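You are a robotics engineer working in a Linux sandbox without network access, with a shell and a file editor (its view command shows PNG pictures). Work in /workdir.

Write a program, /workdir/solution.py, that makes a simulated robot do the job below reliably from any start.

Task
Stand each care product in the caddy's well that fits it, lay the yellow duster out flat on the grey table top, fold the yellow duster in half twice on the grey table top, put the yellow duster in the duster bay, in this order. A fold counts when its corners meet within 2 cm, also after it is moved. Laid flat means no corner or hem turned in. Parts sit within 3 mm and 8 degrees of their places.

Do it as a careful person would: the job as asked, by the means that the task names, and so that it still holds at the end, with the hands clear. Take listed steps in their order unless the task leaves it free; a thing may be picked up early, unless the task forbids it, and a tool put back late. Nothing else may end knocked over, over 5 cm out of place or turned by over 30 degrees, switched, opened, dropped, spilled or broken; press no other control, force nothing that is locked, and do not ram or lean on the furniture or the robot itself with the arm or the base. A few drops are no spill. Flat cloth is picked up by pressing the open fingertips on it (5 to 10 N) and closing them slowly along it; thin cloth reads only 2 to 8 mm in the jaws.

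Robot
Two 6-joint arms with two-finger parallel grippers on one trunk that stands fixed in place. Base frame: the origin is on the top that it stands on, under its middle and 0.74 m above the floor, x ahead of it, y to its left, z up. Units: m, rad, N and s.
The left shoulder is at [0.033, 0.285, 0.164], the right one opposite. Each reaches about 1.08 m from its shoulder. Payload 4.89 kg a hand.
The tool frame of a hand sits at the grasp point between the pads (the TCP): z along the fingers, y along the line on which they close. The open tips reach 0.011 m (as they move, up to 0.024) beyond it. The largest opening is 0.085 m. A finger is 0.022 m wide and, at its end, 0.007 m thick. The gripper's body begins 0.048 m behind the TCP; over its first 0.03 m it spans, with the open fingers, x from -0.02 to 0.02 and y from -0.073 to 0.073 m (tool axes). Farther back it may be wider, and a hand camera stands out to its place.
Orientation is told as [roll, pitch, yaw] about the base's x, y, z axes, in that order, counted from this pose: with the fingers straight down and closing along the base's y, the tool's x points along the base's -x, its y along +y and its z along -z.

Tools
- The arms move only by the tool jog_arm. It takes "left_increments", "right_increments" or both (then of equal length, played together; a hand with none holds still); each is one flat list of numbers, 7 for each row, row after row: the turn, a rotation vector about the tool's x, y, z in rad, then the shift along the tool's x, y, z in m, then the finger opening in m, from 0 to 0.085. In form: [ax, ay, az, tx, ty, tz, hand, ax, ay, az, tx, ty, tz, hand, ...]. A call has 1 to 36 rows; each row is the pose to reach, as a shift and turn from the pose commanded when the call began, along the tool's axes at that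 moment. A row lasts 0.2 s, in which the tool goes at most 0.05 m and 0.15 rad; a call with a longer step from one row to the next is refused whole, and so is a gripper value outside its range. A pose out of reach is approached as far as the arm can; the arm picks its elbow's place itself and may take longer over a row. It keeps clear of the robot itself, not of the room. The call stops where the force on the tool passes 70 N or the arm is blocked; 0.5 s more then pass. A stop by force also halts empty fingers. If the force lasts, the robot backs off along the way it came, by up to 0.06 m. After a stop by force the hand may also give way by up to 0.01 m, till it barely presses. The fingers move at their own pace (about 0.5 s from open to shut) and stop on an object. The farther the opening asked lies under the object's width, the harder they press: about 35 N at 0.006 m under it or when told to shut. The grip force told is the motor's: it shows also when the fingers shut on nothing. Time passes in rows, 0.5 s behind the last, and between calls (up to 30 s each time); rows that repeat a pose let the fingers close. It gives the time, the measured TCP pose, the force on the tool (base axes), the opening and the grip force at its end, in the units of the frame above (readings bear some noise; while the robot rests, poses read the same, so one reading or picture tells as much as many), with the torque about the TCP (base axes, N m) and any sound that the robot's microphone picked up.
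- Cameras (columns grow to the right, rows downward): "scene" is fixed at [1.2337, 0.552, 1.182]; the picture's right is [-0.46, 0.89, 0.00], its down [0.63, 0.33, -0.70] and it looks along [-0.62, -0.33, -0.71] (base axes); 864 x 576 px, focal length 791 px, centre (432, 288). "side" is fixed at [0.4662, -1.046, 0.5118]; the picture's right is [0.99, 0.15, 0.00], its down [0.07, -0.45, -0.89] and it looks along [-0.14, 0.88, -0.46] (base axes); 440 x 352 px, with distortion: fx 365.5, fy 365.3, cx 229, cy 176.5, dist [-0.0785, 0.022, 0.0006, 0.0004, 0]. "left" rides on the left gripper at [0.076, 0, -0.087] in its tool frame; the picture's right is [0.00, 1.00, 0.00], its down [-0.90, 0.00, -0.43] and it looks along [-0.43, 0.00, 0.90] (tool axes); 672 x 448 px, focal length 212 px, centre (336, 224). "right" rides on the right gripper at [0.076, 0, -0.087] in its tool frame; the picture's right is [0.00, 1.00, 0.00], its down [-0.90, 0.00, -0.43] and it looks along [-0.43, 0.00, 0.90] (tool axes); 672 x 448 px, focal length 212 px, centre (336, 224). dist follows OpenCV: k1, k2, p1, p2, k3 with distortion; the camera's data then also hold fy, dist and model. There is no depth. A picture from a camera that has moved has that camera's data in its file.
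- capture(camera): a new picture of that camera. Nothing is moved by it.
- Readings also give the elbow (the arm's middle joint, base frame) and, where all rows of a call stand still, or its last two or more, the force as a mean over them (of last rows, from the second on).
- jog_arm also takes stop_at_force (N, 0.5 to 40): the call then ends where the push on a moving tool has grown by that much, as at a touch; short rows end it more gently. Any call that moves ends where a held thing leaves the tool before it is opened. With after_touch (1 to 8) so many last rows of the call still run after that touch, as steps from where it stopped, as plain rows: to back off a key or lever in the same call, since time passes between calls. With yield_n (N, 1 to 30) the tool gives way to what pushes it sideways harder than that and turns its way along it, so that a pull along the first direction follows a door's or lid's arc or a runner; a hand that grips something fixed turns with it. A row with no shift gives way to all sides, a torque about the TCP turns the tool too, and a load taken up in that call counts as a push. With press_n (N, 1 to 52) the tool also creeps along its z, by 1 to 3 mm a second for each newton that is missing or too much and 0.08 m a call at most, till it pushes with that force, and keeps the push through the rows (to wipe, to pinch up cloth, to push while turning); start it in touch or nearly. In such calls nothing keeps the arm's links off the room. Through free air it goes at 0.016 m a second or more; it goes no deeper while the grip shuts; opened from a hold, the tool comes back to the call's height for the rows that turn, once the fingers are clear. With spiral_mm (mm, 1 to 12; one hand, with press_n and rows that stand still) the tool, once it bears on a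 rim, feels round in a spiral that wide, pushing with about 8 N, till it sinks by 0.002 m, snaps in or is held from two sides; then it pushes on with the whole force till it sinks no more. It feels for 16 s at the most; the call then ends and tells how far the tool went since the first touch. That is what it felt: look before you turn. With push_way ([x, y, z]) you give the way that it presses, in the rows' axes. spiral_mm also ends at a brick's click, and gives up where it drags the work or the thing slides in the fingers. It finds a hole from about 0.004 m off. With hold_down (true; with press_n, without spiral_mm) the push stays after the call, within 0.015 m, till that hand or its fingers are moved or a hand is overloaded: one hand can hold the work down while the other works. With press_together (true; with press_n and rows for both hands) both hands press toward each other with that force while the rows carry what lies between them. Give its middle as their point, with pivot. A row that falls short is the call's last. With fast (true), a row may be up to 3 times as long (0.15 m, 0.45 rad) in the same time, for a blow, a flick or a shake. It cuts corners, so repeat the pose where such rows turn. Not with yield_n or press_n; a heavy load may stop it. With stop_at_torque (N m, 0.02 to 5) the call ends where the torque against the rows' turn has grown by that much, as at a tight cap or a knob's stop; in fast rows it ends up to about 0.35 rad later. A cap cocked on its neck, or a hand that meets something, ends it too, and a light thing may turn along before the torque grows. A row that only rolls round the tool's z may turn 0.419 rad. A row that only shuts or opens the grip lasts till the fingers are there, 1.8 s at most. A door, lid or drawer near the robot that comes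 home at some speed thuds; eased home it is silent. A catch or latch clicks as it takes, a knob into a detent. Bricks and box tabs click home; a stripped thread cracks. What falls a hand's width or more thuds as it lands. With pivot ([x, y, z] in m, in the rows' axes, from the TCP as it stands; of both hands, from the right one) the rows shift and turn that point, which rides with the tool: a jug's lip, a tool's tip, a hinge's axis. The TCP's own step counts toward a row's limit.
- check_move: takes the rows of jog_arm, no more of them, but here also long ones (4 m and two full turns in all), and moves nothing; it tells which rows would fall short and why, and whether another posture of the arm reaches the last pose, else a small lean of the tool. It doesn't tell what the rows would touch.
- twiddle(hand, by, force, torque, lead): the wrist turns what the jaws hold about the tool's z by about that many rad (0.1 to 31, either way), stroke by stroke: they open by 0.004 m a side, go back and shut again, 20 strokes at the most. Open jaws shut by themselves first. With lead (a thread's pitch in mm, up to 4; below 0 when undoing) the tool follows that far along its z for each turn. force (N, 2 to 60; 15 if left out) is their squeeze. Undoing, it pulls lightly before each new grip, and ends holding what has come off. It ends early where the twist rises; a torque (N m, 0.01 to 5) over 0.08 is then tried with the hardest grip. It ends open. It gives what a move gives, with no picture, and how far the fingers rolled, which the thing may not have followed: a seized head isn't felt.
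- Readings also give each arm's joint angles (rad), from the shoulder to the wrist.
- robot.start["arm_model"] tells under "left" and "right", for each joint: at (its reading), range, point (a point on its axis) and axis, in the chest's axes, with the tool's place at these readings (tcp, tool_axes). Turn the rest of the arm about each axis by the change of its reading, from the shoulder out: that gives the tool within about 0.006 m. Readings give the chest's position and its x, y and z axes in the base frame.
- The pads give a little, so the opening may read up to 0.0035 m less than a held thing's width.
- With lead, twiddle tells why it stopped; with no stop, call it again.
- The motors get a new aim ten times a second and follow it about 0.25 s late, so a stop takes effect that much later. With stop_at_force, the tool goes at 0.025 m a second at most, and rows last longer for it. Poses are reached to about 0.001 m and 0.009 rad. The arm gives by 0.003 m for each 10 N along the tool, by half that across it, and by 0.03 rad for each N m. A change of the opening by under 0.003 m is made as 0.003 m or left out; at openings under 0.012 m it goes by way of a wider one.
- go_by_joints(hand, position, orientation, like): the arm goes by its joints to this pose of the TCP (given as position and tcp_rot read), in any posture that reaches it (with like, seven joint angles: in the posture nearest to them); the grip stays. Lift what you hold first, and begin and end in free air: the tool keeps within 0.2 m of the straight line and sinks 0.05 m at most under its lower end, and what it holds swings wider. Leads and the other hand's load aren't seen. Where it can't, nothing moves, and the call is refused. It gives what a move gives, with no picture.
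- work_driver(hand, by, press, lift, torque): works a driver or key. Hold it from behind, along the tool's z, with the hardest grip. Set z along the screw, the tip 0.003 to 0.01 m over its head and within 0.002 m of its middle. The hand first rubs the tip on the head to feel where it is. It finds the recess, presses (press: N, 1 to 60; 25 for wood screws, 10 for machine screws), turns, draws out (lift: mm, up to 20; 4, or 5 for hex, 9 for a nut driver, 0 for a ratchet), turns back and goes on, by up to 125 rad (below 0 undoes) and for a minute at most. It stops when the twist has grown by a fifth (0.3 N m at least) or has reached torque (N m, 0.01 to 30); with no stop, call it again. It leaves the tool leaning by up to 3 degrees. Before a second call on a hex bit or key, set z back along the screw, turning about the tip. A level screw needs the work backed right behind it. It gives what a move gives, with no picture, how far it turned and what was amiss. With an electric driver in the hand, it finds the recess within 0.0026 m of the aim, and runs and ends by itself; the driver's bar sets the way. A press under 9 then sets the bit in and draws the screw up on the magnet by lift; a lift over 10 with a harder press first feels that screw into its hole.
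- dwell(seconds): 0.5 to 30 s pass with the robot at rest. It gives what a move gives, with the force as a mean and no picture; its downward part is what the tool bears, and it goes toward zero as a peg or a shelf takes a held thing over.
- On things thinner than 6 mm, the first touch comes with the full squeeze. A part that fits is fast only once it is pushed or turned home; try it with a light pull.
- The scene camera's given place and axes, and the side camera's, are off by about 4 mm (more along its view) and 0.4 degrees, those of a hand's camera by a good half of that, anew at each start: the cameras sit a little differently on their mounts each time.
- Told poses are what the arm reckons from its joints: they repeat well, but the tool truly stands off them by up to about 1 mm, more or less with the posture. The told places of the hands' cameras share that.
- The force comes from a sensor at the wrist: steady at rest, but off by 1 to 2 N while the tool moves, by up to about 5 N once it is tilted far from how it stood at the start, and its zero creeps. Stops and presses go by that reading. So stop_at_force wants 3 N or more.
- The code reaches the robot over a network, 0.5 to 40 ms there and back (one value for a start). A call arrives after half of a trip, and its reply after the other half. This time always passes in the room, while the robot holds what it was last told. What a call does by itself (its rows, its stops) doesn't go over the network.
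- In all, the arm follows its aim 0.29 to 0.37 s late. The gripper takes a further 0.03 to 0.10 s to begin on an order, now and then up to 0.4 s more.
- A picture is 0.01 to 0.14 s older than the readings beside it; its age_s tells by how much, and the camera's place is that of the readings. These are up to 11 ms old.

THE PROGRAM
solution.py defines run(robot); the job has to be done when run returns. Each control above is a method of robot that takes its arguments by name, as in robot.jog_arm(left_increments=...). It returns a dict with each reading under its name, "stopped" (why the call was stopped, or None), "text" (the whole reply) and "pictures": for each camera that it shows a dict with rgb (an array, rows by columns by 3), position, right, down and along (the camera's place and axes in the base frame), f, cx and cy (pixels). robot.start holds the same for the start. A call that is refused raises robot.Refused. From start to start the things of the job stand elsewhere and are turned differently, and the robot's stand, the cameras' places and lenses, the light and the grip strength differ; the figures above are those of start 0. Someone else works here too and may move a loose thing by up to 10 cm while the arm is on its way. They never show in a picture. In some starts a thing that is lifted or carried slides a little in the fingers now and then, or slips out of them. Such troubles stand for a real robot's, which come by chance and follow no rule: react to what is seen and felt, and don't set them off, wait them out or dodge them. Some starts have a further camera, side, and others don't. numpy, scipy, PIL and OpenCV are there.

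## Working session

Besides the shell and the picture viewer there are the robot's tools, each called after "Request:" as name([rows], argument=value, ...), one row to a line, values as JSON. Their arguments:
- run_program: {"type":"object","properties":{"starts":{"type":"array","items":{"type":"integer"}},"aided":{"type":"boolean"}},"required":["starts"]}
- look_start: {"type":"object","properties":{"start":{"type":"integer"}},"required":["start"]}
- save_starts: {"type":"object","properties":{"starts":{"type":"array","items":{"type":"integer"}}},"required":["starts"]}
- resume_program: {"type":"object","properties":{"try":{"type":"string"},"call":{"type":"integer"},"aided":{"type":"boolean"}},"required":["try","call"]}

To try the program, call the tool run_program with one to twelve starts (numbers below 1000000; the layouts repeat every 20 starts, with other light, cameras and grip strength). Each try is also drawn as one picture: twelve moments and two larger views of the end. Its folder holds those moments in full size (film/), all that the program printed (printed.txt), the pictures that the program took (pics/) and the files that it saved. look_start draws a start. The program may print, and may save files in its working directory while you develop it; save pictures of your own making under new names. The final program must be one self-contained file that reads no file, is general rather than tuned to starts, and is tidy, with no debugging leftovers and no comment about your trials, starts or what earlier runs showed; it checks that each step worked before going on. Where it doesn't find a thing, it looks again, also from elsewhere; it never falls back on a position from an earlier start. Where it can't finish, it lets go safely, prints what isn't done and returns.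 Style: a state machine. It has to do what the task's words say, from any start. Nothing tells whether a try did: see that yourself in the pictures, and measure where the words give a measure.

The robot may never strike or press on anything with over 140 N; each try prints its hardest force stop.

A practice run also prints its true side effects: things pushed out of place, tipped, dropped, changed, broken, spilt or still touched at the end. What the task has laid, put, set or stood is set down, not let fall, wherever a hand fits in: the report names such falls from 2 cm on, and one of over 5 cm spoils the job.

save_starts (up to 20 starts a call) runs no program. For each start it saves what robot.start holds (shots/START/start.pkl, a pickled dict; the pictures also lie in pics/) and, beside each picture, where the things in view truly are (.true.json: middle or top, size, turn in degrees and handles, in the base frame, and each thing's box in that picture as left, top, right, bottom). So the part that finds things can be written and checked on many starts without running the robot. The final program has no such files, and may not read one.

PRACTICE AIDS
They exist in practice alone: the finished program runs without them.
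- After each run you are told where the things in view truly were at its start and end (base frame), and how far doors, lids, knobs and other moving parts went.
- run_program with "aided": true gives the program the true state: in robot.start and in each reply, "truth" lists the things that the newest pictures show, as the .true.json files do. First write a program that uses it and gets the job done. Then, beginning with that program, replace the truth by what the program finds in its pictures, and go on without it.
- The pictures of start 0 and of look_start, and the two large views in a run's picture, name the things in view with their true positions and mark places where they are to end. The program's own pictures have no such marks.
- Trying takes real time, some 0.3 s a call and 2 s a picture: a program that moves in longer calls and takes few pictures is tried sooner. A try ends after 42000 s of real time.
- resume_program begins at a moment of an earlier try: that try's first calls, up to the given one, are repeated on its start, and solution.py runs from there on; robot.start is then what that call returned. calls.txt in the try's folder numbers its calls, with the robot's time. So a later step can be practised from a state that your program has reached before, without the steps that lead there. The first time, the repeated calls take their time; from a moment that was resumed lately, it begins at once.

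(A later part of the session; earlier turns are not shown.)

```bash
cd /workdir; cat src/55_pinch.py; cat src/90_job.py
```

```text
# ---------------------------------------------------------------- planning how to carry cloth

PINCH_FORCE, HOVER, TIP = 7.0, 0.07, tip_length(0.0)
SWEEP, FLAP, INSET = 0.05, 0.012, 0.017
DOUBLE_SWEEP, DOUBLE_FORCE, DOUBLE_INSET = 0.08, 20.0, 0.023
STOW_DEPTH, STOW_FORCE, FOLDED_THICKNESS = 0.048, 18.0, 0.0065
SMOOTH_FORCE, CLOTH_MARGIN, LINK_MARGIN = 5.0, 0.026, 0.02
SKIM, LANDED, HEM_LANDED = 0.11, 0.004, 0.016
WIDEST_HOLD, LIFTED = 0.315, 6


@dataclass
class Pinch:
    """Two fingers sweep cloth up along the line `inward` and meet at `place`.

    At a hem the inner finger stands still, elsewhere both move. The hand leans to the left
    of that line by `lean`, and the outer finger starts lower than the inner one by `step`.
    The way lists the fingertips' stations as (x, y, z, turn, bow): the turn counts from the
    pinch, and the bow tilts the hand away from the cloth.
    """
    place: np.ndarray
    inward: np.ndarray
    opening: float = SWEEP
    at_hem: bool = True
    lean: float = 0.0
    step: float = 0.0
    force: float = PINCH_FORCE
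    way: np.ndarray = None

    @classmethod
    def of_hem(cls, point, inward, opening=SWEEP):
        return cls(point + (opening + FLAP) * inward, inward, opening)

    @property
    def outward(self):
        """The direction away from the cloth at the end of the way."""
        return -turned(self.inward, self.way[-1, 3])

    def posed(self, stations, yaw, tips=TIP):
        side = np.sign(math.sin(yaw - bearing(self.inward)))
        poses = make_pose(stations[:, :3], yaw + stations[:, 3], side * self.lean, -side * stations[:, 4])
        poses[:, 2] += 0.011 * abs(math.sin(self.lean)) + 0.007 * np.abs(np.sin(stations[:, 4]))
        poses[:, :3] -= tips * tool_axes(poses)[..., 2]
        return poses

    def poses(self, arm, flipped):
        """The hand's poses: above the cloth, on it, closed, and along the way."""
        first = self.place - self.at_hem * self.inward * self.opening / 2
        stations = np.vstack([[*first, HOVER, 0, 0], [*first, 0, 0, 0], [*self.place, 0, 0, 0], self.way])
        poses = self.posed(stations, bearing(self.inward) + (math.pi if flipped else -math.pi) / 2)
        poses[:, 3] += arm.unwound(poses[0])[3] - poses[0, 3]
        return poses

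    def sweep(self, yaw):
        """The rows and openings that close the fingers with both tips down."""
        steps = max(8, round(self.opening / 0.008))
        openings = self.opening * (1 - np.clip(np.arange(-1, steps + 2) / steps, 0, 1))
        bows = np.arcsin(np.minimum(self.step / np.maximum(openings, 0.001), 0.3))
        places = self.place - self.at_hem * self.inward * (openings / 2 * np.cos(bows))[:, None]
        stations = np.column_stack([places, 0.003 + openings / 2 * np.sin(bows), np.zeros_like(bows), bows])
        return self.posed(stations, yaw, np.array([[tip_length(opening)] for opening in openings])), openings


def turned(v, angle):
    return v * math.cos(angle) + across(v) * math.sin(angle)


def middle_of(pinches):
    return np.mean([pinch.place for pinch in pinches], 0)


def with_way(pinches, stations, stretch=0.0):
    """The pinches, led as a pair whose middle passes these stations; the stretch is told for each or for all."""
    led = []
    for pinch in pinches:
        offset = pinch.place - middle_of(pinches)
        way = [[*(turned(offset + unit(offset) * more / 2, turn) + (x, y)), z, turn, bow]
               for (x, y, z, turn, bow), more in zip(stations, np.broadcast_to(stretch, len(stations)))]
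        led.append(replace(pinch, way=np.array(way)))
    return led


def laying_way(pinches, turn, heading, end, length, run, bow=0.0):
    """Stations that lift cloth of this length clear, let its lower hem skim the table, and lay it out."""
    middle, start, top = middle_of(pinches), end - run * heading, length + 0.04
    return [[*middle, min(0.09, length - 0.03), 0, 0],
            [*(middle + start) / 2, max(0.5 * top + 0.09, min(top, 0.2)), turn / 2, 0],
            [*start, top, turn, 0],
            [*start + 0.01 * heading, length + 0.015, turn, 0],
            [*start + SKIM * heading, length - 0.025, turn, 0],
            [*end, HEM_LANDED if pinches[0].at_hem else LANDED + 0.013 * max(bow - 0.6, 0), turn, bow]]


def trailing_way(start, outward, heading, end, height, floor):
    """Stations that draw cloth along a curve, so low that most of it lies on what it passes over."""
    reach = norm(end - start)
    guides = np.array([start, start + 0.3 * reach * outward, end - 0.8 * reach * heading, end])
    share = np.linspace(0, 1, 13)[:, None]
    curve = sum(math.comb(3, k) * share ** k * (1 - share) ** (3 - k) * guide for k, guide in enumerate(guides))
    turns = np.unwrap(bearing(np.vstack([outward, curve[2:] - curve[:-2], heading])))
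    heights = np.minimum(height, floor + LANDED + 0.8 * norm(curve - end))
    heights[:3] = 0.02, 0.04, height
    return np.column_stack([curve, heights, turns - turns[0], np.zeros(len(curve))])


def ways_to_pinch(hands, hand, pinch, things):
    """The (cost, gap, arm's balls, pinch, poses) that carry out a pinch with a hand; it leans only where it must."""
    arm, found = hands.arm[hand], []
    for extra, flipped in itertools.product((0.0,) if pinch.lean else (0.0, -0.35, 0.35), (False, True)):
        if extra and any(way[3].lean == pinch.lean for way in found):
            break
        leaning = replace(pinch, lean=pinch.lean + extra)
        poses = leaning.poses(arm, flipped)
        stroked = moved(poses[-1], 0.035 * (pinch.at_hem and not pinch.step) * pinch.outward)
        body = arm.body(np.linspace(poses, [*poses[1:], stroked], 3, axis=1)[:, 1:], pinch.opening)
        gap = min(own_gap(body).min() - CLOTH_MARGIN, room_gap(joined(body["fingers"], body["palm"]), things).min(),
                  room_gap(joined(body["wrist"], body["forearm"]), things).min() - LINK_MARGIN)
        if gap > 0 and hands.reachable(hand, poses).all():
            cost = 0.2 * np.abs(poses[:, 3]).mean() + norm(poses[:, :2] - arm.foot[:2]).mean() + 3 * abs(extra)
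            found.append((cost, gap, whole(body), leaning, poses))
    return found


def plan_pinches(hands, pinches, things):
    """The (cost, {hand: (pinch, poses)}) that carries out these pinches best, or None."""
    plans = []
    for chosen in itertools.permutations(HANDS, len(pinches)):
        sides = np.diff([pinch.way[-1, 1] for pinch in pinches]) * (1 if chosen[0] == "right" else -1)
        if (sides < -0.1).any():
            continue
        for ways in itertools.product(*(ways_to_pinch(hands, *pair, things) for pair in zip(chosen, pinches))):
            costs, gaps, balls, led, poses = zip(*ways)
            idle = OTHER[chosen[0]]
            other = balls[1] if len(ways) > 1 else whole(hands.body(idle, hands.parked[idle]))
            gap = min(*gaps, ball_gap(balls[0], other).min() - ARMS_MARGIN)
            if gap > 0:
                plans.append((sum(costs) + 100 * max(0.006 - gap, 0), dict(zip(chosen, zip(led, poses)))))
    return min(plans, key=lambda plan: plan[0], default=None)


def best_plan(hands, options, things):
    """The best plan for one of these (cost, pinches), or None."""
    best_cost, best = np.inf, None
    for cost, pinches in sorted(options, key=lambda option: option[0]):
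        if cost + 0.45 * len(pinches) + 0.5 > best_cost:
            break
        plan = plan_pinches(hands, pinches, things)
        if plan and cost + plan[0] < best_cost:
            best_cost, best = cost + plan[0], plan[1]
    return best


class Workspace:
    """The free part of the table beside the caddy, and the ways to lay the duster there."""

    def __init__(self, table, caddy):
        self.caddy, self.front = caddy, table[1, 0]
        self.left = min(caddy.to_base((x, -BLOCK_HALF[1], 0))[1] for x in (-0.06, 0.27))
        self.middle = np.array([self.front - 0.225, min(0.0, self.left - 0.22)])

    def hangs(self, pinch):
        """Ways to lift the duster by one point and lay it out lengthwise."""
        heading = np.array([0.0, -1.0])
        turn = np.clip(wrap(bearing(heading) - bearing(-pinch.inward)), -1.6, 1.6)
        for x, y, share in itertools.product((0.0, 0.04), (0.0, 0.05), (1.0, 0.5, 0.0)):
            end = np.array([max(self.middle[0] + 0.02, 0.38) + x, max(self.left - 0.61 - y, -0.46)])
            way = laying_way([pinch], share * turn, heading, end, 0.40, 0.50)
            yield 5 * (x + y) + 1 - share, with_way([pinch], way)

    def spreads(self, pinches, bodies, width, slack):
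        """Ways to lift the duster by two points and lay it out; it lies towards one of `bodies` from them.

        If it may be slack between them, the hands are free to part once it hangs.
        """
        length, shifts, runs = SIDE - SWEEP - FLAP, (0, -0.04, 0.03, -0.09, -0.14), (0.36, 0.33, 0.29)
        parting = max(WIDEST_HOLD - norm(pinches[1].place - pinches[0].place), 0.0) * slack
        middle = np.minimum(self.middle, (1.0, self.left - 0.06 - width / 2))
        for y, run, sign, body in itertools.product(shifts, runs, (-1, 1), bodies):
            heading = np.array([sign, 0.0])
            turn = wrap(bearing(heading) - bearing(-body))
            if abs(turn) < 2.1:
                way = laying_way(pinches, turn, heading, middle + (0, y) + (length - SIDE / 2) * heading, length, run)
                stretch = np.repeat([0.003, max(parting, 0.003)], 3)
                yield 8 * abs(y) + 15 * (0.36 - run) + 0.5 * abs(turn), with_way(pinches, way, stretch)

    def smoothings(self, points, outward, pull, apart):
        """Ways to press shut fingers on two points of a hem and draw them outward, and each aside by its `apart`."""
        along = unit(points[1] - points[0])
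        for share, inward in itertools.product((1.0, 0.6), (-outward, along)):
            ends = points + share * (pull * outward + np.outer(apart * (-1, 1), along))
            if ends[:, 0].max() < self.front - 0.01:
                yield 5 * (1 - share) + abs(inward @ along), [
                    Pinch(point, inward, 0.0, False, force=SMOOTH_FORCE, way=np.array([[*end, 0, 0, 0]]))
                    for point, end in zip(points, ends)]

    def folds(self, ends, heading, bow):
        """Ways to lift the duster by both ends of its middle line and lay it down double.

        Two layers take a firmer and wider pinch, and the hands lean apart to have room.
        """
        line, double = unit(ends[1] - ends[0]), norm(ends[1] - ends[0]) < 0.75 * SIDE
        opening, force, inset, leans = ((DOUBLE_SWEEP, DOUBLE_FORCE, DOUBLE_INSET, (0.3, 0.45)) if double
                                        else (SWEEP, PINCH_FORCE, INSET, (0.0,)))
        length = SIDE / 2 - opening / 2
        shifts = ((0, 0), (0, -0.05), (0.04, 0), (0, -0.1), (0.04, -0.05), (-0.03, 0), (0, 0.04), (0.07, -0.1))
        for lean, sign, shift in itertools.product(leans, (-1, 1), shifts):
            inward = sign * across(line)
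            pinches = [Pinch(end + way * inset * line, inward, opening, False, way * sign * lean, force=force)
                       for end, way in zip(ends, (1, -1))]
            turn = wrap(bearing(heading) - bearing(-inward))
            end = self.middle + shift + (length - SIDE / 4) * heading
            end[1] = min(end[1], self.left - 0.06 + 0.24 * min(heading[1], 0))
            if abs(turn) < 2.1:
                way = laying_way(pinches, turn, heading, end, length, 0.24, bow)
                yield 8 * norm(np.array(shift)) + 15 * lean + 0.5 * abs(turn), with_way(pinches, way, 0.002 * (not double))

    def stows(self, point, inward):
        """Ways to draw the folded duster into the bay by the middle of a fold, which one finger pushes up."""
        pinch = Pinch(point + STOW_DEPTH * inward, inward, STOW_DEPTH + 0.008, step=FOLDED_THICKNESS, force=STOW_FORCE)
        heading = self.caddy.axes[:2, 1]
        end = self.caddy.to_base((*BAY_MIDDLE, 0))[:2] + (SIDE / 4 - 0.02) * heading
        way = trailing_way(pinch.place, -inward, heading, end, WALL_TOP + 0.025, BAY_FLOOR + 0.003)
        for bow in (0.45, 0.3, 0.0):
            way[-2:, 4] = 0.5 * bow, bow
            yield 10 * (0.45 - bow), with_way([pinch], way)


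# ---------------------------------------------------------------- the job


class State(Enum):
    SURVEY = auto()
    SEARCH = auto()
    CHOOSE = auto()
    PICK = auto()
    CARRY = auto()
    INSERT = auto()
    SET_DOWN = auto()
    CHECK_WELLS = auto()
    RECOVER_PRODUCT = auto()
    INSPECT = auto()
    HANG = auto()
    OPEN_OUT = auto()
    SPREAD = auto()
    SMOOTH = auto()
    FOLD = auto()
    STOW = auto()
    RECOVER_DUSTER = auto()
    FINISH = auto()


class Job:
    """Runs the states; each one checks its own step and names the next."""

    VISITS = {State.SURVEY: 3, State.INSPECT: 70, State.RECOVER_PRODUCT: 25, State.RECOVER_DUSTER: 20}

    def __init__(self, robot):
        self.hands = Hands(robot)
        self.scene = Scene(self.hands)
        products = self.products = ProductSteps(self.hands, self.scene)
        duster = self.duster = DusterSteps(self.hands, self.scene)
        self.product_steps = {
            State.SURVEY: products.survey, State.SEARCH: products.search, State.CHOOSE: products.choose,
            State.PICK: products.pick, State.CARRY: products.carry, State.INSERT: products.insert,
            State.SET_DOWN: products.set_down, State.CHECK_WELLS: products.check_wells,
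            State.RECOVER_PRODUCT: products.recover}
        self.duster_steps = {
            State.INSPECT: duster.inspect, State.HANG: duster.hang, State.OPEN_OUT: duster.open_out,
            State.SPREAD: duster.spread, State.SMOOTH: duster.smooth, State.FOLD: duster.fold,
            State.STOW: duster.stow, State.RECOVER_DUSTER: duster.recover}

    def step(self, state):
        try:
            return {**self.product_steps, **self.duster_steps}[state]()
        except Trouble as trouble:
            print(f"{state.name.lower()}: {trouble}")
            return State.RECOVER_PRODUCT if state in self.product_steps else State.RECOVER_DUSTER

    def run(self):
        state, visits = State.SURVEY, Counter()
        while state is not State.FINISH and visits[state] < self.VISITS.get(state, 80):
            visits[state] += 1
            state = self.step(state)
        self.finish()

    def finish(self):
        """Leave the hands empty and clear, and say what is not done."""
        hands, scene = self.hands, self.scene
        try:
            if self.products.grip:
                self.products.release_crooked(self.products.transfer.hand)
                hands.load = dict.fromkeys(HANDS)
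            self.duster.recover()
            hands.arrange({}, scene.things())
        except Trouble as trouble:
            print(f"finish: {trouble}")
        undone = [f"the {kind.name} is not in its well" for kind in KINDS if kind not in scene.seated]
        if not self.duster.stowed:
            undone.append("the duster is not " + ("in its bay" if self.duster.folds == 2 else "folded and in its bay"))
        print("Not done: " + "; ".join(undone) if undone else "Done.")


def run(robot):
    Job(robot).run()
```

```bash
cd /workdir; cat exp/dev.py; echo ------; cat exp/res.py; echo ------; cat exp/x12.py; echo -----; cat exp/x8.py; echo ----; cat exp/x13.py; echo ----; cat exp/x16.py; echo; cat exp/x15.py; cat exp/out.sh
```

```text
# ======== development wrapper
import pickle, os, re, traceback
LOGF=open('log.txt','a'); TRUTH={}; D=dict(n=0,state='start',tag='',t=0.0,calls=0)
START=int((re.findall(r'start(\d+)',os.getcwd()) or [0])[-1])
def fmt(x):
    if isinstance(x,(np.ndarray,float,np.floating)): return str(np.round(x,4).tolist())
    if isinstance(x,Product): return '%s@%s y%.2f t%.2f'%(x.kind.name,fmt(x.origin),x.yaw,x.tilt)
    if isinstance(x,Kind): return x.name
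    if isinstance(x,(list,tuple)): return '['+', '.join(map(fmt,x))+']'
    return str(x)
def log(*a): LOGF.write('[%.1f c%d] '%(D['t'],D['calls'])+' '.join(map(fmt,a))+'\n'); LOGF.flush()
def print(*a): log('PRINT',*a); __import__('builtins').print(*a)
NAMES={'beeswax tin':'beeswax tin','paint pot':'touch-up paint pot','filler stick':'wax filler stick','scratch pen':'scratch pen','glue bottle':'glue bottle','oil bottle':'oak oil bottle','wax brush':'wax brush'}
_call=Hands.call
def call(H,name,**a):
    r=_call(H,name,**a); D['t']=H.reading['time']; D['calls']+=1
    for t in r.get('truth') or []: TRUTH[t['name']]=t
    if name=='capture':
        cam=a['camera']; p=dict(r['pictures'][cam]); D['n']+=1; tag=(D['state']+('_'+D['tag'] if D['tag'] else '')).replace(' ','_')
        arms=joined(*(whole(H.arm[h].body(H.pose(h),min(max(H.width(h),0),OPEN))) for h in HANDS))
        p.update(cam=cam,tag=tag,truth=dict(TRUTH),poses={h:H.pose(h) for h in HANDS},widths={h:H.width(h) for h in HANDS},time=D['t'],arms=arms,mount=JOB.scene.mounts.get(cam),marks=None)
        p['png']=cv2.imencode('.png',p.pop('rgb')[:,:,::-1])[1]
        pickle.dump(p,open('cap_%03d_%s.pkl'%(D['n'],tag),'wb')); log('  cap',D['n'],cam,tag)
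    elif name=='jog_arm':
        hs=[h for h in HANDS if h+'_increments' in a]; o={k:v for k,v in a.items() if 'increments' not in k}
        log('  jog',len(a[hs[0]+'_increments'])//7,o or '',r['stopped'] or '',*[x for h in hs for x in (h[0],H.pose(h),'w',float(H.width(h)),'F',np.round(H.reading[h+'_wrist_force'],1))])
    return r
Hands.call=call
def snap(cam,tag):
    D['tag']=tag; JOB.hands.call('capture',camera=cam); D['tag']=''
def traced_fn(owner,name,show):
    f=getattr(owner,name) if owner else globals()[name]
    def g(*a,**k):
        t=time.process_time(); r=f(*a,**k); s=show(r,*a)
        if s is not None: log(' ',name,'%.1fs'%(time.process_time()-t),*s)
        return r
    setattr(owner,name,g) if owner else globals().__setitem__(name,g)
def truth_of(kind):
    t=TRUTH.get(NAMES[kind.name]); return t and (t['centre'],t['foot_top_z'],t['tilt'])
traced_fn(Scene,'note',lambda r,s,p:(p,'true',truth_of(p.kind)))
traced_fn(Scene,'forget',lambda r,s,k:None)
traced_fn(Scene,'find',lambda r,s,*a:(a[1:],'missing',s.missing))
traced_fn(Scene,'refit_caddy',lambda r,s,*a:(r,s.caddy.origin,s.caddy.yaw))
traced_fn(None,'calibrate',lambda r,*a:(r[0].origin,r[1]*1000,r[2]))
traced_fn(None,'find_table',lambda r,*a:(r,))
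traced_fn(None,'fit_held',lambda r,*a:(r[0],r[1],'true',truth_of(r[1].kind)))
traced_fn(None,'plan_transfer',lambda r,*a:(a[1].kind,r and (r.cost,r.hand,r.lean,r.pick,r.place)))
traced_fn(ProductSteps,'locate',lambda r,s,p,*a:(p,'->',r))
traced_fn(Scene,'review',lambda r,s,*a:('missing',s.missing) if s.missing else None)
traced_fn(None,'best_plan',lambda r,*a:(r and [(h,p.place,p.inward,p.lean,q[2],q[-1]) for h,(p,q) in r.items()],))
traced_fn(DusterSteps,'changed',lambda r,*a:(float(r),))
traced_fn(DusterSteps,'draw_taut',lambda r,s:(list(r.values()),) if len(r)>1 else None)
traced_fn(DusterSteps,'lies_flat',lambda r,*a:(r,))
def show_outline(o,*a):
    d=TRUTH.get('yellow duster',{})
    if not o: return (None,)
    c=np.array(d.get('own_corners',np.zeros((4,3))))
    return ('area %.3f cut %.2f'%(o.area/SIDE**2,o.cut),'sides',(o.sides*1000).round(),'dent',round(o.dent*1000),'corners',[(k.place.round(3),round(math.degrees(k.angle))) for k in o.corners],'TRUE',d.get('lies_open'),d.get('top_z'),c,'pairs',(np.sort(norm(c[:,None]-c)[np.triu_indices(4,1)])*1000).round())
traced_fn(DusterSteps,'find',show_outline)
traced_fn(DusterSteps,'next_to_unfold',lambda r,s,*a:(r.name,[float(h[0]) for h in s.hems()[:3]]))
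_fw=DusterSteps.folded_well
def folded_well(s,o):
    r=_fw(s,o); c=np.array(TRUTH['yellow duster']['own_corners']); d=np.sort(norm(c[:,None]-c)[np.triu_indices(4,1)]); gap=d[1] if s.folds==1 else d[-1]
    log('FOLDED?',s.folds,r,'gap',round(gap*1000),(c-c.mean(0))*1000); return gap<.03
if os.path.exists('/workdir/exp/TRUST_TRUTH'): DusterSteps.folded_well=folded_well
_step=Job.step
def step(job,state):
    D['state']=state.name.lower(); log('STATE',state.name)
    try: return _step(job,state)
    except Exception:
        log('CRASH',traceback.format_exc()); D['crashes']=D.get('crashes',0)+1
        if D['crashes']>3: return State.FINISH
        return State.RECOVER_PRODUCT if state in job.product_steps else State.RECOVER_DUSTER
Job.step=step
def corners(): return np.array(TRUTH['yellow duster']['own_corners'])
def report(s,tag,c0=None):
    c=corners(); d=np.sort(norm(c[:,None]-c)[np.triu_indices(4,1)])
    log('RESULT',D['state'],s.folds,tag,'w',[round(s.hands.width(h)*1000,1) for h in s.plan or ()],'gap',round(1000*(d[1] if s.folds==0 else d[-1])),((c-(c.mean(0)*[1,1,0] if c0 is None else c0))*1000).round().astype(int).tolist())
_lay=DusterSteps.lay; _sweep=DusterSteps.sweep
def sweep(s):
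    c0=corners(); _sweep(s)
    if D['state'] in ('fold','stow') and s.folds:
        for h in s.plan: snap(h,'pinched')
        report(s,'pinched',c0)
def lay(s,lacking):
    if D['state'] in ('fold','stow'): snap('scene','hanging'); report(s,'hanging')
    _lay(s,lacking)
    if D['state'] in ('fold','stow'):
        for h in s.plan: snap(h,'laid')
        report(s,'laid')
DusterSteps.lay=lay; DusterSteps.sweep=sweep
def run(robot):
    global JOB
    for t in robot.start.get('truth') or []: TRUTH[t['name']]=t
    JOB=Job(robot); JOB.run(); D['state']='end'; snap('scene','')
------
# resume harness: SRC names the run that tells caddy, table and mounts
import glob
class Wrapped:
    def __init__(s,robot):
        s.r=robot; s.Refused=robot.Refused; s.start=dict(robot.start)
        o=pickle.load(open('/workdir/shots/%d/start.pkl'%(START%20),'rb'))
        for key in o:
            if key not in s.start: s.start[key]=o[key]
    def __getattr__(s,n): return getattr(s.r,n)
def restore(robot,src,folds=0,crease=None,expected=None):
    global JOB
    JOB=Job(Wrapped(robot)); sc=JOB.scene; L=open('/workdir/runs/%s/log.txt'%src).read().splitlines()
    t=[l for l in L if ' find_table ' in l][-1]; sc.table=np.array(eval(t[t.index('[['):]))
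    t=[l for l in L if 'refit_caddy' in l][-1].split('s ',1)[1].split(' ',1)[1]; sc.caddy=Caddy(np.array(eval(t[:t.index(']')+1])),float(t.split()[-1]))
    for f in sorted(glob.glob('/workdir/runs/%s/cap_*.pkl'%src))[20:60]:
        c=pickle.load(open(f,'rb'))
        if c['cam'] in HANDS: sc.mounts[c['cam']]=c['mount']
    sc.seated=list(KINDS); d=JOB.duster; d.folds=folds; d.crease=None if crease is None else np.array(crease,float); d.expected=expected
    D['t']=JOB.hands.reading['time']; log('RESTORED',sc.caddy.origin,sc.caddy.yaw,sc.table,sc.mounts)
    return JOB
def go_on(state,until=99):
    for _ in range(until):
        if state is State.FINISH: break
        state=JOB.step(state)
    return state
def side(tag):
    for cam in ('scene','side'):
        try: snap(cam,tag)
        except Trouble: D['tag']=''
def variant():
    q=open('/workdir/exp/queue.txt').read().split('\n'); open('/workdir/exp/queue.txt','w').write('\n'.join(q[1:])); log('VARIANT',q[0]); return eval('dict(%s)'%q[0])
------
def rel(tag,s,u=np.array([0,1.])):
    k=corners()
    o=ORDER; a=(k[o,:2]@u); b=k[o,:2]@across(u); m=a[1:3].mean(); a=a-m; b=b-b.mean()
    log('RESULT',tag,'w',[round(s.hands.width(h)*1000,1) for h in s.plan or ()],'at %.3f'%m,'along',(a*1000).round(),'side',(b*1000).round(),'z',(k[o,2]*1000).round(),'top',TRUTH['yellow duster']['top_z'],'gap',round(1000*norm(k[:,None]-k).max()))
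def stows(self, point, inward):
    pinch = Pinch(point + STOW_DEPTH * inward, inward, STOW_DEPTH + 0.008, step=FOLDED_THICKNESS, force=STOW_FORCE)
    heading = self.caddy.axes[:2, 1]
    end = self.caddy.to_base((*BAY_MIDDLE, 0))[:2] + V.get('far',.072) * heading
    way = trailing_way(pinch.place, -inward, heading, end, WALL_TOP + V.get('high',0.025), BAY_FLOOR + 0.003)
    for bow in (0.3, 0.15, 0.0):
        way[-2:, 4] = 0.5 * bow, bow
        yield 10 * (0.45 - bow), with_way([pinch], way)
def comb(back,length,force,inside=.022):
    H=JOB.hands; s=JOB.duster; hd=JOB.scene.caddy.axes[:2,1]; d=TRUTH['yellow duster']; c=corners()[ORDER[-1],:2]
    w=np.sign((np.array(d['centre'][:2])-c)@across(hd))*across(hd)
    front=max(np.array(d['corners'])[:,:2]@hd); start=c+(front-back-c@hd)*hd+inside*w
    pose=H.arm['left'].unwound(make_pose([*start,TIP+BAY_FLOOR+.008],bearing(hd)+V.get('sy',-1)*math.pi/2))
    H.arrange({'left':moved(pose,(0,0,.06))},JOB.scene.things(),{'left':0.0}); H.go({'left':pose}); s.plan={}
    op=np.clip(np.arange(-3,11)/10,0,1)*length
    H.play({'left':[moved(pose,(*-hd*o/2,tip_length(o)-TIP)) for o in op]},{'left':op},press_n=force); snap('side','combed'); rel('combed',s)
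    H.rise(.09); snap('side','risen'); rel('risen',s); s.plan=None
def run(robot):
    global V,ORDER
    V=variant(); globals().update({k:v for k,v in V.items() if k.isupper()})
    Workspace.stows=stows; ORDER=np.array([2,1,0,3]); DusterSteps.lay=_lay; DusterSteps.sweep=_sweep
    if V.get('bay'):
        restore(robot,'016_start4',2,(0,1),np.array([.44,.43])); s=JOB.duster; snap('left','')
    else:
        restore(robot,'016_start4',2,(1,0),np.array([.37,0.])); s=JOB.duster
        JOB.step(State.INSPECT); JOB.step(State.STOW); snap('side','stowed')
    rel('stowed',s); log('RESULT calls',D['calls'])
    for a in V['combs']: comb(*a)
    JOB.step(State.INSPECT); rel('end',s)
-----
def closeups(tag,views):
    H=JOB.hands; c=corners().mean(0); mid=np.array(TRUTH['yellow duster']['centre'][:2]); out0=unit(c[:2]-mid); things=JOB.scene.things()
    for twist,away,high,pitch in views:
        out=turned(out0,twist)
        for hand in HANDS:
            pose=make_pose([0,0,0],bearing(-out),pitch); pose[:3]=at_height(c[:2]+away*out,high)-tool_axes(pose)@CAMERA; pose=H.arm[hand].unwound(pose)
            g=H.gap(hand,pose[None],OPEN,things,H.parked[OTHER[hand]])[0]; log('closeup',hand,pose,g)
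            if g>0:
                try: H.arrange({hand:pose},things); D['tag']=tag; JOB.scene.see(hand); D['tag']=''; break
                except Trouble as t: log('trouble',t)
    H.rise(.14)
def stows(self, point, inward):
    toward=np.sign((corners().mean(0)[:2]-point)@across(inward))*across(inward); off=V.get('off',0)
    pinch = Pinch(point + STOW_DEPTH * inward+off*toward, inward, STOW_DEPTH + 0.008, step=FOLDED_THICKNESS, force=STOW_FORCE)
    heading = self.caddy.axes[:2, 1]
    end = self.caddy.to_base((*BAY_MIDDLE, 0))[:2] + (SIDE / 4 - 0.02) * heading+V.get('keep',1)*off*np.sign(toward@across(inward))*across(-heading)
    way = trailing_way(pinch.place, -inward, heading, end, WALL_TOP + V.get('high',0.025), BAY_FLOOR + 0.003)
    for bow in (0.45, 0.3, 0.0):
        way[-2:, 4] = 0.5 * bow, bow
        yield 10 * (0.45 - bow), with_way([pinch], way)
def lay(s,lacking):
    (h,(p,poses)),=s.plan.items(); report(s,'lifted')
    s.hands.go({h:poses[LIFTED:LIFTED+5]},.028); report(s,'way')
    rows=traced(list(poses[LIFTED+4:]),.012)[1:]
    for k in range(0,len(rows),5):
        s.hands.go({h:rows[k:k+5]}); snap('side','way'); report(s,'y%.3f z%.3f'%tuple(s.hands.aim[h][1:3]))
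def stroke(length,force,back=.025,inside=.02):
    H=JOB.hands; s=JOB.duster; k=corners(); c=k[np.argmax(k[:,2])][:2]; hd=JOB.scene.caddy.axes[:2,1]
    w=np.sign((np.array(TRUTH['yellow duster']['centre'][:2])-c)@across(hd))*across(hd)
    p=c+back*hd+inside*w; pose=H.arm['left'].unwound(make_pose([*p,TIP+BAY_FLOOR+.012],bearing(hd)+math.pi/2*V.get('sy',1)))
    H.arrange({'left':moved(pose,(0,0,.05))},JOB.scene.things(),{'left':0.0}); H.go({'left':pose}); c0=corners(); s.plan={}
    H.play({'left':[pose]*V.get('wait',4)+[moved(pose,-hd*length*t) for t in (.25,.5,.75,1,1)]},press_n=force); report(s,'stroked',c0)
    H.rise(.08); report(s,'risen',c0); report(s,'now'); s.plan=None
def run(robot):
    global V
    V=variant(); globals().update({k:v for k,v in V.items() if k.isupper()})
    Workspace.stows=stows; DusterSteps.lay=lay
    restore(robot,'016_start4',V.get('folds',2),V.get('side',(1,0)),np.array([.37,0.])); s=JOB.duster
    if s.folds==1:
        f=Workspace.folds
        def folds(self,ends,heading,bow):
            for cost,ps in f(self,ends,heading,bow):
                b=min(ps,key=lambda p:p.place[0]); 
                if (b.way[-1,1]>np.mean([p.way[-1,1] for p in ps]))==V.get('hems_left',True): yield cost,ps
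        Workspace.folds=folds; JOB.step(State.INSPECT); JOB.step(State.FOLD); s.crease=np.array(V['side'],float)
    st=JOB.step(State.INSPECT)
    st=JOB.step(State.STOW); JOB.step(st)
    if V.get('look'): closeups('bay',[(0,.07,.10,-.45),(-.78,.08,.10,-.45),(.78,.08,.10,-.45)])
    if 0: stroke(*V['stroke']); JOB.step(State.INSPECT)
----
exec(open('/workdir/exp/x12.py').read().split('def stows')[0])
def stows(self, point, inward):
    pinch = Pinch(point + STOW_DEPTH * inward, inward, STOW_DEPTH + 0.008, step=FOLDED_THICKNESS, force=STOW_FORCE)
    heading = self.caddy.axes[:2, 1]
    end = self.caddy.to_base((BAY_MIDDLE[0], -BAY_HALF[1]+V.get('over',.02), 0))[:2]
    way = trailing_way(pinch.place, -inward, heading, end, WALL_TOP + V.get('high',0.025), WALL_TOP+V.get('rest',.004))
    for bow in (0.45, 0.3, 0.0):
        way[-2:, 4] = 0.5 * bow, bow
        yield 10 * (0.45 - bow), with_way([pinch], way)
def clamp():
    H=JOB.hands; s=JOB.duster; cad=JOB.scene.caddy; hd=cad.axes[:2,1]; b=V.get('bow',.9); o=V.get('open',.04)
    place=cad.to_base((BAY_MIDDLE[0], -BAY_HALF[1]+V.get('tip',.008), 0))[:2]; z=WALL_TOP+V.get('z',0.0); far=cad.to_base((*BAY_MIDDLE,0))[:2]+V.get('far',.072)*hd
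    p=Pinch(place,-hd,o); yaw=H.aim['left'][3]
    st=np.array([[*place+.05*hd,z+.04,0,b],[*place+.025*hd,z+.005,0,b],[*place,z,0,b],[*place+.01*hd,z+.012,0,b],[*(place+far)/2,z+V.get('up',.012),0,b*.8],[*far-.02*hd,.03,0,.5],[*far,BAY_FLOOR+.003+LANDED,0,.35]])
    P=p.posed(st,yaw); log('gaps',room_gap(whole(H.arm['left'].body(P,o)),JOB.scene.things()))
    H.go({'left':P[0]},openings={'left':o}); H.go({'left':P[1:3]},.015); snap('left','ready'); snap('side','ready'); s.plan={'left':(p,P)}
    op=np.linspace(o,0,6); H.play({'left':[P[2]]*8},{'left':[*op,0,0]}); snap('left','clamped'); snap('side','clamped'); rel('clamped',s)
    H.go({'left':P[3:5]},.02); snap('side','way'); rel('way',s); H.go({'left':P[5:]},.02); rel('laid',s)
    s.release_fold(); rel('released',s); snap('side','released')
def run(robot):
    global V,ORDER
    V=variant(); globals().update({k:v for k,v in V.items() if k.isupper()})
    Workspace.stows=stows; ORDER=np.array([2,1,0,3]); DusterSteps.lay=_lay; DusterSteps.sweep=_sweep
    restore(robot,'016_start4',2,(1,0),np.array([.37,0.])); s=JOB.duster
    JOB.step(State.INSPECT); JOB.step(State.STOW); snap('side','perched'); snap('left','perched')
    rel('perched',s); log('RESULT calls',D['calls'])
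    clamp()
    JOB.step(State.INSPECT); rel('end',s)
----
exec(open('/workdir/exp/x15.py').read().split('def run')[0])
def both(tag):
    for h in JOB.duster.plan: snap(h,tag)
def sweep(s):
    H=s.hands; c0=corners()
    if D['state']=='fold':
        for o,to,force in V['seeds']:
            rows,ops={},{}
            for h,(p,poses) in s.plan.items():
                r,op=replace(p,opening=o).sweep(poses[1,3]); keep=op>=to-1e-6; rows[h],ops[h]=np.vstack([r[keep],r[keep][-1:]]),np.append(op[keep],op[keep][-1])
            H.go({h:[rows[h][0]+np.append(-.025*tool_axes(rows[h][0])[:,2],[0,0,0])] for h in rows},openings={h:o for h in rows}); H.go({h:rows[h][0] for h in rows})
            s.press(rows,ops,force); both('seed'); report(s,'seeded',c0)
            H.play({h:[moved(H.aim[h],(0,0,z)) for z in (.006,.012,.014)] for h in rows},{h:[to,to+.004,V['last']] for h in rows}); both('seedup'); report(s,'up',c0)
        s.plan={h:(replace(p,opening=V['last']),poses) for h,(p,poses) in s.plan.items()}
        H.go({h:moved(p.sweep(poses[1,3])[0][0],(0,0,.008)) for h,(p,poses) in s.plan.items()},openings={h:V['last'] for h in s.plan})
    _sweep(s); both('pinched'); report(s,'pinched',c0)
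def run(robot):
    global V
    V=variant(); globals().update({k:v for k,v in V.items() if k.isupper()}); DusterSteps.sweep=sweep
    globals()['FOLD_WAYS']=(0,(((1,0),V.get('bow',.9),0),))
    restore(robot,'016_start4',1,(1,0),np.array([.365,0.])); s=JOB.duster
    st=JOB.step(State.INSPECT); st=JOB.step(st); st=JOB.step(st); log('RESULT calls',D['calls']); D['state']='peek'
    c=corners().mean(0); sg=np.sign(c[1]-TRUTH['yellow duster']['centre'][1])
    peek('hem',(c[0]+.11,c[1]),(0,sg),.09,.04,-1.0,('right',) if sg<0 else ('left',))

def peek(tag,target,out,away,high,pitch,hands=HANDS):
    H=JOB.hands; things=JOB.scene.things()
    for hand in hands:
        pose=make_pose([0,0,0],bearing(-np.array(out,float)),pitch); pose[:3]=at_height(np.array(target)+away*np.array(out),high)-tool_axes(pose)@CAMERA; pose=H.arm[hand].unwound(pose)
        b=H.arm[hand].body(pose,OPEN); g=H.gap(hand,pose[None],OPEN,things,H.parked[OTHER[hand]])[0]; log('peek',hand,pose,g,bottom(b['fingers']))
        if g>0 and bottom(b['fingers'])>.02:
            try: H.arrange({hand:pose},things); D['tag']=tag; JOB.scene.see(hand); D['tag']=''; return
            except Trouble as t: log('trouble',t)
def run(robot):
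    restore(robot,'016_start4',2,(1,0),np.array([.37,0.])); s=JOB.duster; D['state']='peek'
    peek('hem',(.42,-.085),(0,-1),.07,.04,-1.0,('right',))
    peek('front',(.45,0),(1,0),.08,.04,-.95,('left','right'))
    peek('fold1',(.42,.078),(0,1),.07,.04,-1.0,('left',))
for r in "$@"; do echo == $r; grep -h -E "VARIANT|RESULT|FOLDED|trouble|CRASH|PRINT" runs/${r}_start*/log.txt | cut -c1-220; ls runs/${r}_start* | grep cap_ | tr '\n' ' ' | sed 's/cap_//g;s/.pkl//g'; echo; done; python3 exp/t_stow.py "$@"; date
```

```bash
cd /workdir; cat src/30_motion.py; cat src/44_outline.py; cat src/00_head.py
```

```text
# ---------------------------------------------------------------- moving

ROWS_PER_CALL, ROW_SHIFT, ROW_TURN = 36, 0.045, 0.135
OWN_MARGIN, ARMS_MARGIN = 0.012, 0.02
GIVE_PER_NEWTON = 0.0003
PARKING = {"left": make_pose([[0.50, 0.50, 0.40]]),
           "right": make_pose([[0.50, -0.50, 0.40], [0.53, -0.42, 0.40], [0.56, -0.34, 0.40], [0.58, -0.26, 0.40]])}


def row_count(a, b, step=ROW_SHIFT):
    turn = Rotation.from_matrix(tool_axes(a).T @ tool_axes(b)).magnitude()
    turn = max(turn, norm(b[3:] - a[3:]))
    return max(1, math.ceil(norm(b[:3] - a[:3]) / step - 1e-6), math.ceil(turn / ROW_TURN))


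def traced(poses, step=ROW_SHIFT):
    """All rows along straight lines through these poses, the first included."""
    lines = [np.linspace(a, b, row_count(a, b, step) + 1)[1:] for a, b in zip(poses, poses[1:])]
    return np.concatenate([np.asarray(poses[:1], float)] + lines)


class Hands:
    """Drives the two hands and keeps track of what they were told."""

    def __init__(self, robot):
        self.robot = robot
        self.arm = {hand: Arm(robot.start, hand) for hand in HANDS}
        self.reading = dict(robot.start)
        self.aim = {hand: self.pose(hand) for hand in HANDS}
        self.opening = {hand: min(self.width(hand), OPEN) for hand in HANDS}
        self.parked = {hand: PARKING[hand][0] for hand in HANDS}
        self.load = dict.fromkeys(HANDS)
        self.out_of_reach = []

    def pose(self, hand):
        roll, pitch, yaw = self.reading[f"{hand}_tcp_rot"]
        return self.arm[hand].unwound(make_pose(self.reading[f"{hand}_position"], yaw, pitch, roll))

    def width(self, hand):
        return self.reading[f"{hand}_width"]

    def body(self, hand, pose=None):
        return self.arm[hand].body(self.aim[hand] if pose is None else pose, self.opening[hand])

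    def call(self, name, **arguments):
        try:
            reply = getattr(self.robot, name)(**arguments)
        except self.robot.Refused as refusal:
            raise Trouble(f"{name} was refused: {refusal}") from refusal
        self.reading.update(reply)
        return reply

    def increments(self, hand, poses, openings):
        axes = tool_axes(self.aim[hand])
        turns = Rotation.from_matrix(axes.T @ tool_axes(poses)).as_rotvec()
        shifts = (poses[:, :3] - self.aim[hand][:3]) @ axes
        return np.column_stack([turns, shifts, np.clip(openings, 0, OPEN)]).ravel().tolist()

    def play(self, rows, openings=None, **options):
        """Play rows of poses for one hand or both; tells why they stopped, or None."""
        count = len(next(iter(rows.values())))
        openings = {hand: np.broadcast_to((openings or {}).get(hand, self.opening[hand]), count)
                    for hand in rows}
        for first in range(0, count, ROWS_PER_CALL):
            part = slice(first, first + ROWS_PER_CALL)
            lists = {f"{hand}_increments": self.increments(hand, np.asarray(poses[part]), openings[hand][part])
                     for hand, poses in rows.items()}
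            stopped = self.call("jog_arm", **lists, **options)["stopped"]
            for hand, poses in rows.items():
                self.aim[hand], self.opening[hand] = np.array(poses[part][-1]), float(openings[hand][part][-1])
                self.follow(hand, 0.0 if stopped or "press_n" in options else 0.006)
                push = options.get("press_n", 0.0) * tool_axes(self.aim[hand]) @ options.get("push_way", UP)
                self.aim[hand][:3] += GIVE_PER_NEWTON * push
            if stopped:
                return stopped
        return None

    def follow(self, hand, tolerance):
        """Take the aim from the readings where the rows no longer tell it."""
        pose = self.pose(hand)
        if norm(pose[3:] - self.aim[hand][3:]) > 0.03:
            self.aim[hand] = pose
        elif norm(pose[:3] - self.aim[hand][:3]) >= tolerance:
            self.aim[hand][:3] = pose[:3]

    def move(self, paths, step=ROW_SHIFT, openings=None, **options):
        """Go through lists of poses, the hands in step; tells why it stopped, or None."""
        paths = {hand: [self.aim[hand], *np.reshape(path, (-1, 6))] for hand, path in paths.items()}
        rows = {hand: [] for hand in paths}
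        for leg in range(1, max(map(len, paths.values()))):
            ends = {hand: (path[min(leg, len(path)) - 1], path[min(leg, len(path) - 1)])
                    for hand, path in paths.items()}
            count = max(row_count(a, b, step) for a, b in ends.values())
            for hand, (a, b) in ends.items():
                rows[hand] += list(np.linspace(a, b, count + 1)[1:])
        return self.play(rows, openings, **options)

    def go(self, paths, step=ROW_SHIFT, openings=None):
        """A move through free air, which has to arrive."""
        stopped = self.move(paths, step, openings)
        if stopped:
            raise Trouble(stopped)
        for hand, path in paths.items():
            goal = np.reshape(path, (-1, 6))[-1]
            if norm(self.pose(hand)[:3] - goal[:3]) > 0.012 or norm(self.pose(hand)[3:] - goal[3:]) > 0.06:
                self.out_of_reach.append((hand, goal))
                raise Trouble(f"the {hand} hand fell short")

    def grip(self, openings):
        return self.play({hand: [self.aim[hand]] for hand in openings}, openings)

    def rise(self, height):
        """Draw each hand that is lower straight up to this height."""
        for hand in HANDS:
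            if self.aim[hand][2] < height - 0.005:
                self.move({hand: moved(self.aim[hand], z=height)})

    def reachable(self, hand, poses):
        """Which poses are not like one that this hand has fallen short of."""
        fine = np.ones(poses.shape[:-1], bool)
        for goal in (goal for tried, goal in self.out_of_reach if tried == hand):
            off = poses - goal
            fine &= (norm(off[..., :3]) > 0.04) | (np.abs(off[..., 3]) > 0.45) | (norm(off[..., 4:]) > 0.12)
        return fine

    def gap(self, hand, poses, opening, things, other=None):
        """The room that each pose leaves; below zero it must not be used."""
        body = self.arm[hand].body(poses, opening)
        balls = whole(body)
        gaps = [own_gap(body) - OWN_MARGIN, room_gap(balls, things),
                ball_gap(balls, whole(self.body(OTHER[hand], other))) - ARMS_MARGIN]
        if self.load[hand] is not None:
            gaps.append(room_gap(carried(self.load[hand], poses), things))
        return np.minimum.reduce(gaps)

    def route(self, hand, goal, things, lowest=0.0):
        """The shortest of a few simple ways to a pose that keeps clear, or None."""
        start, ways = self.aim[hand], [[goal]]
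        for z in (0.0, 0.16, 0.22, 0.32, 0.42):
            z = max(z, start[2], goal[2], lowest)
            first, last = moved(start, z=z), moved(goal, z=z)
            ways.append([first, last, goal])
            for x, share in itertools.product((0.36, 0.48), (0.15, 0.5, 0.85)):
                via = first + share * (last - first)
                via[0] = max(via[0], x)
                ways += [[via, goal], [first, via, last, goal]]
        ends = self.gap(hand, np.array([start, goal]), self.opening[hand], things)
        for way in sorted(ways, key=lambda way: len(traced([start] + way))):
            poses = traced([start] + way, 0.02)
            travelled = np.minimum(norm(poses[:, :2] - start[:2]), norm(poses[:, :2] - goal[:2]))
            needed = np.minimum(0.012, min(ends[0], max(ends[1], 0.0)) - 0.001 + 0.3 * travelled)
            if poses[travelled > 0.001, 2].min(initial=1.0) >= lowest - 1e-6:
                if (self.gap(hand, poses, self.opening[hand], things) >= needed).all():
                    return way
        return None

    def travel(self, hand, goal, things, opening=None, lowest=0.0):
        goal = self.arm[hand].unwound(goal)
        way = self.route(hand, goal, things, lowest)
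        if way is None:
            self.out_of_reach.append((hand, goal))
            raise Trouble(f"no clear way for the {hand} hand")
        self.go({hand: way}, openings=None if opening is None else {hand: opening})

    def choose_parking(self, things):
        for hand, poses in PARKING.items():
            gaps = room_gap(whole(self.body(hand, poses)), things)
            self.parked[hand] = poses[np.argmax(np.minimum(gaps, 0.015))]

    def arrange(self, goals, things, openings=None, lowest=0.0):
        """Bring the hands to these poses and park a hand that has none: together if that is clear, else in turn."""
        goals = {hand: self.arm[hand].unwound(goals.get(hand, self.parked[hand])) for hand in HANDS}
        openings = {hand: (openings or {}).get(hand, OPEN) for hand in HANDS}
        count = max(row_count(self.aim[hand], goals[hand], 0.02) for hand in HANDS)
        lines = {hand: np.linspace(self.aim[hand], goals[hand], count + 1) for hand in HANDS}
        gaps = [self.gap(hand, lines[hand], max(openings[hand], self.opening[hand]), things, lines[OTHER[hand]])
                for hand in HANDS]
        if np.min(gaps) > 0.008 and min(line[:, 2].min() for line in lines.values()) >= lowest:
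            self.go(goals, openings=openings)
            return
        waiting = [hand for hand in HANDS if norm(self.aim[hand] - goals[hand]) > 0.005]
        if len(waiting) == 2 and all(self.route(hand, goals[hand], things, lowest) is None for hand in HANDS):
            for hand in sorted(HANDS, key=lambda hand: self.route(hand, self.parked[hand], things, lowest) is None):
                self.travel(hand, self.parked[hand], things, lowest=lowest)
        waiting.sort(key=lambda hand: (self.route(hand, goals[hand], things, lowest) is None, -goals[hand][2]))
        for hand in waiting:
            self.travel(hand, goals[hand], things, openings[hand], lowest)
        if any(abs(openings[hand] - self.opening[hand]) > 0.002 for hand in HANDS):
            self.grip(openings)


# ---------------------------------------------------------------- seeing the duster

SIDE = 0.32
MAP_CORNER, MAP_CELL, MAP_SHAPE = np.array([0.0, -0.66]), 0.0015, (440, 880)
MAP = MAP_CORNER + MAP_CELL * np.stack(np.indices(MAP_SHAPE), -1)


def disc(radius):
    size = 2 * round(radius / MAP_CELL) + 1
    return cv2.getStructuringElement(cv2.MORPH_ELLIPSE, (size, size))


@dataclass
class Corner:
    """A corner of an outline with its two edges, as directions and straight lengths."""
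    place: np.ndarray
    edges: np.ndarray
    lengths: np.ndarray

    @property
    def angle(self):
        return math.acos(np.clip(self.edges[0] @ self.edges[1], -1, 1))

    @property
    def inward(self):
        return unit(self.edges.sum(0))


class Outline:
    """The duster's outline on the table, counterclockwise in even steps."""
    STEP = 0.002

    def __init__(self, mask, unseen):
        contour = max(cv2.findContours(np.uint8(mask), cv2.RETR_EXTERNAL, cv2.CHAIN_APPROX_NONE)[0], key=len)
        cells = contour[:, 0, ::-1]
        line = ndimage.gaussian_filter1d(MAP_CORNER + MAP_CELL * cells, 1.0, axis=0, mode="wrap")
        line = np.vstack([line, line[:1]])
        way = np.concatenate([[0], np.cumsum(norm(np.diff(line, axis=0)))])
        steps = np.arange(0, way[-1], self.STEP)
        self.points = np.stack([np.interp(steps, way, line[:, k]) for k in range(2)], -1)
        if dot(across(self.points), np.roll(self.points, -1, 0)).sum() < 0:
            self.points = self.points[::-1]
        self.area = mask.sum() * MAP_CELL ** 2
        self.middle = MAP[mask].mean(0)
        self.cut = cv2.dilate(np.uint8(unseen), disc(0.004))[tuple(cells.T)].mean()
        self.corners = self.find_corners()

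    def run(self, index, first, last):
        """The points from first to last (m) along the outline, counted from one of them."""
        steps = np.arange(round(abs(first) / self.STEP), round(abs(last) / self.STEP) + 1)
        return self.points[(index + int(np.sign(last)) * steps) % len(self.points)]

    def edge(self, index, way):
        """The straight edge that leaves a point: a point on it, its direction and its length."""
        near = self.run(index, 0.008, way * 0.04)
        heading = unit(near[-4:].mean(0) - near[:4].mean(0))
        points = self.run(index, 0.0, way * 1.6 * SIDE)
        chords = unit(points[5:] - points[0])
        bulge = np.tril(np.abs(across(chords) @ (points[5:] - points[0]).T)).max(1)
        bent = np.flatnonzero(bulge > 0.004 + 0.035 * norm(points[5:] - points[0]))
        end = points[5:][bent[0] - 1 if len(bent) else -1]
        return near.mean(0), heading, norm(end - points[0])

    def find_corners(self):
        reach = round(0.016 / self.STEP)
        ahead, behind = (np.roll(self.points, k, 0) - self.points for k in (-reach, reach))
        bend = wrap(bearing(ahead) - bearing(-behind))
        peaks = (bend == ndimage.maximum_filter1d(bend, 2 * reach + 1, mode="wrap")) & (bend > 0.5)
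        corners = []
        for index in np.flatnonzero(peaks):
            (a, u, m), (b, v, n) = self.edge(index, 1), self.edge(index, -1)
            place = self.points[index]
            if abs(across(u) @ v) > 0.5:
                crossing = a + u * (across(b - a) @ v) / (across(u) @ v)
                place = crossing if norm(crossing - place) < 0.006 else place
            corners.append(Corner(place, np.array([u, v]), np.array([m, n])))
        return corners

    def distance(self, points):
        """How far points lie outside the outline."""
        contour = np.float32(self.points)
        return np.array([-cv2.pointPolygonTest(contour, (float(x), float(y)), True) for x, y in points])

    def inward(self, point):
        """The direction from a point of the outline into the cloth."""
        around = direction(np.arange(36) * math.pi / 18)
        return unit(around[self.distance(point + 0.04 * around) < 0].sum(0) + 0.01 * (self.middle - point))

    @cached_property
    def frame(self):
        """The corners, counterclockwise, between the four straight lines that follow the outline best."""
        corners = cv2.boxPoints(cv2.minAreaRect(np.float32(self.points))).astype(float)
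        if across(corners[1] - corners[0]) @ (corners[2] - corners[1]) < 0:
            corners = corners[::-1]
        normals, offsets = [], []
        for a, b in zip(corners, np.roll(corners, -1, 0)):
            along, inside = np.array([unit(b - a), across(unit(b - a))]) @ (self.points - (a + b) / 2).T
            near = (np.abs(along) < 0.4 * norm(b - a)) & (inside < 0.04)
            slope, offset = np.polyfit(along[near], inside[near], 1) if near.sum() > 20 else (0.0, 0.0)
            normals.append(across(unit(b - a)) - np.clip(slope, -0.3, 0.3) * unit(b - a))
            offsets.append(normals[-1] @ (a + b) / 2 + offset)
        return np.array([np.linalg.solve([normals[i - 1], normals[i]], [offsets[i - 1], offsets[i]]) for i in range(4)])

    @property
    def sides(self):
        return norm(np.roll(self.frame, -1, 0) - self.frame)

    def side_towards(self, way):
        """Both ends of the frame's side that faces this way, and the direction from it into the cloth."""
        ends = np.stack([self.frame, np.roll(self.frame, -1, 0)], 1)
        inwards = across(unit(ends[:, 1] - ends[:, 0]))
        side = np.argmin(inwards @ way)
        return ends[side], inwards[side]

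    @property
    def dent(self):
        """How far the cloth falls short of its frame, as it does at a turned-in corner."""
        return self.distance(np.linspace(self.frame, np.roll(self.frame, -1, 0), 20).reshape(-1, 2)).max()


class TableMap:
    """Finds the duster from above, and remembers the yellow paint marks that it must ignore."""

    def __init__(self):
        self.marks = np.zeros(MAP_SHAPE, bool)

    @staticmethod
    def yellow(picture, caddy, points):
        """Which of these points look like the duster, and which are in view."""
        over_caddy = caddy.footprint(points) < 0.015
        pixels = picture.project(at_height(points, np.where(over_caddy, BAY_FLOOR + 0.004, 0.002)))
        colour = sampled(picture.colour, pixels)
        seen = picture.sees(pixels) & (norm(points - caddy.to_base((-0.02, 0, 0))[:2]) > 0.07)
        return seen & (yellowness(colour) > np.where(over_caddy, 0.38, 0.29)) & (colour[..., 0] > 0.3), seen

    def outline(self, picture, caddy):
        yellow, seen = self.yellow(picture, caddy, MAP)
        yellow = cv2.morphologyEx(np.uint8(yellow), cv2.MORPH_OPEN, disc(0.0015)) > 0
        labels, count = ndimage.label(yellow & ~self.marks)
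        sizes = np.bincount(labels.ravel())[1:]
        if not count or sizes.max() * MAP_CELL ** 2 < 0.008:
            return None
        cloth = ndimage.binary_fill_holes(labels == 1 + sizes.argmax())
        apart = seen & (cv2.dilate(np.uint8(cloth), disc(0.02)) == 0) & (caddy.footprint(MAP) > 0.015)
        self.marks[apart] = cv2.dilate(np.uint8(yellow & apart), disc(0.003))[apart] > 0
        cloth |= yellow & self.marks & (cv2.morphologyEx(np.uint8(cloth), cv2.MORPH_CLOSE, disc(0.12)) > 0)
        return Outline(cloth, ~seen)


"""Stand seven care products in their wells, then spread, fold and stow a duster.

The job is a state machine (class Job, at the end). Below it lie a model of the
two arms, a motion layer, and the picture analysis for caddy, products and cloth.

A pose is the array [x, y, z, yaw, pitch, roll] of a hand's grasp point in the
base frame. Its yaw is not wrapped: it stays within half a turn of the arm's
heading, so that a straight line between two poses never winds up the wrist.
"""
import itertools
import math
import time
from collections import Counter, deque
from dataclasses import dataclass, replace
from enum import Enum, auto
from functools import cached_property

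import cv2
import numpy as np
from scipy import ndimage
from scipy.spatial.transform import Rotation

HANDS = ("left", "right")
OTHER = {"left": "right", "right": "left"}
UP = np.array([0.0, 0.0, 1.0])
OPEN = 0.085


class Trouble(Exception):
    """A step has not worked; the state machine decides how to go on."""


def norm(v):
    return np.linalg.norm(v, axis=-1)


def unit(v):
    v = np.asarray(v, float)
    return v / np.maximum(norm(v), 1e-9)[..., None]


def dot(a, b):
    return (a * b).sum(-1)


def wrap(angle, period=2 * math.pi):
    return (angle + period / 2) % period - period / 2


def bearing(v):
    v = np.asarray(v)
    return np.arctan2(v[..., 1], v[..., 0])


def direction(angle):
    return np.stack([np.cos(angle), np.sin(angle)], -1)


def across(v):
    """The plane vector v turned left by a right angle."""
    return np.stack([-v[..., 1], v[..., 0]], -1)


def at_height(xy, z):
    xy = np.asarray(xy, float)[..., :2]
    return np.concatenate([xy, np.broadcast_to(z, xy.shape[:-1])[..., None]], -1)
```

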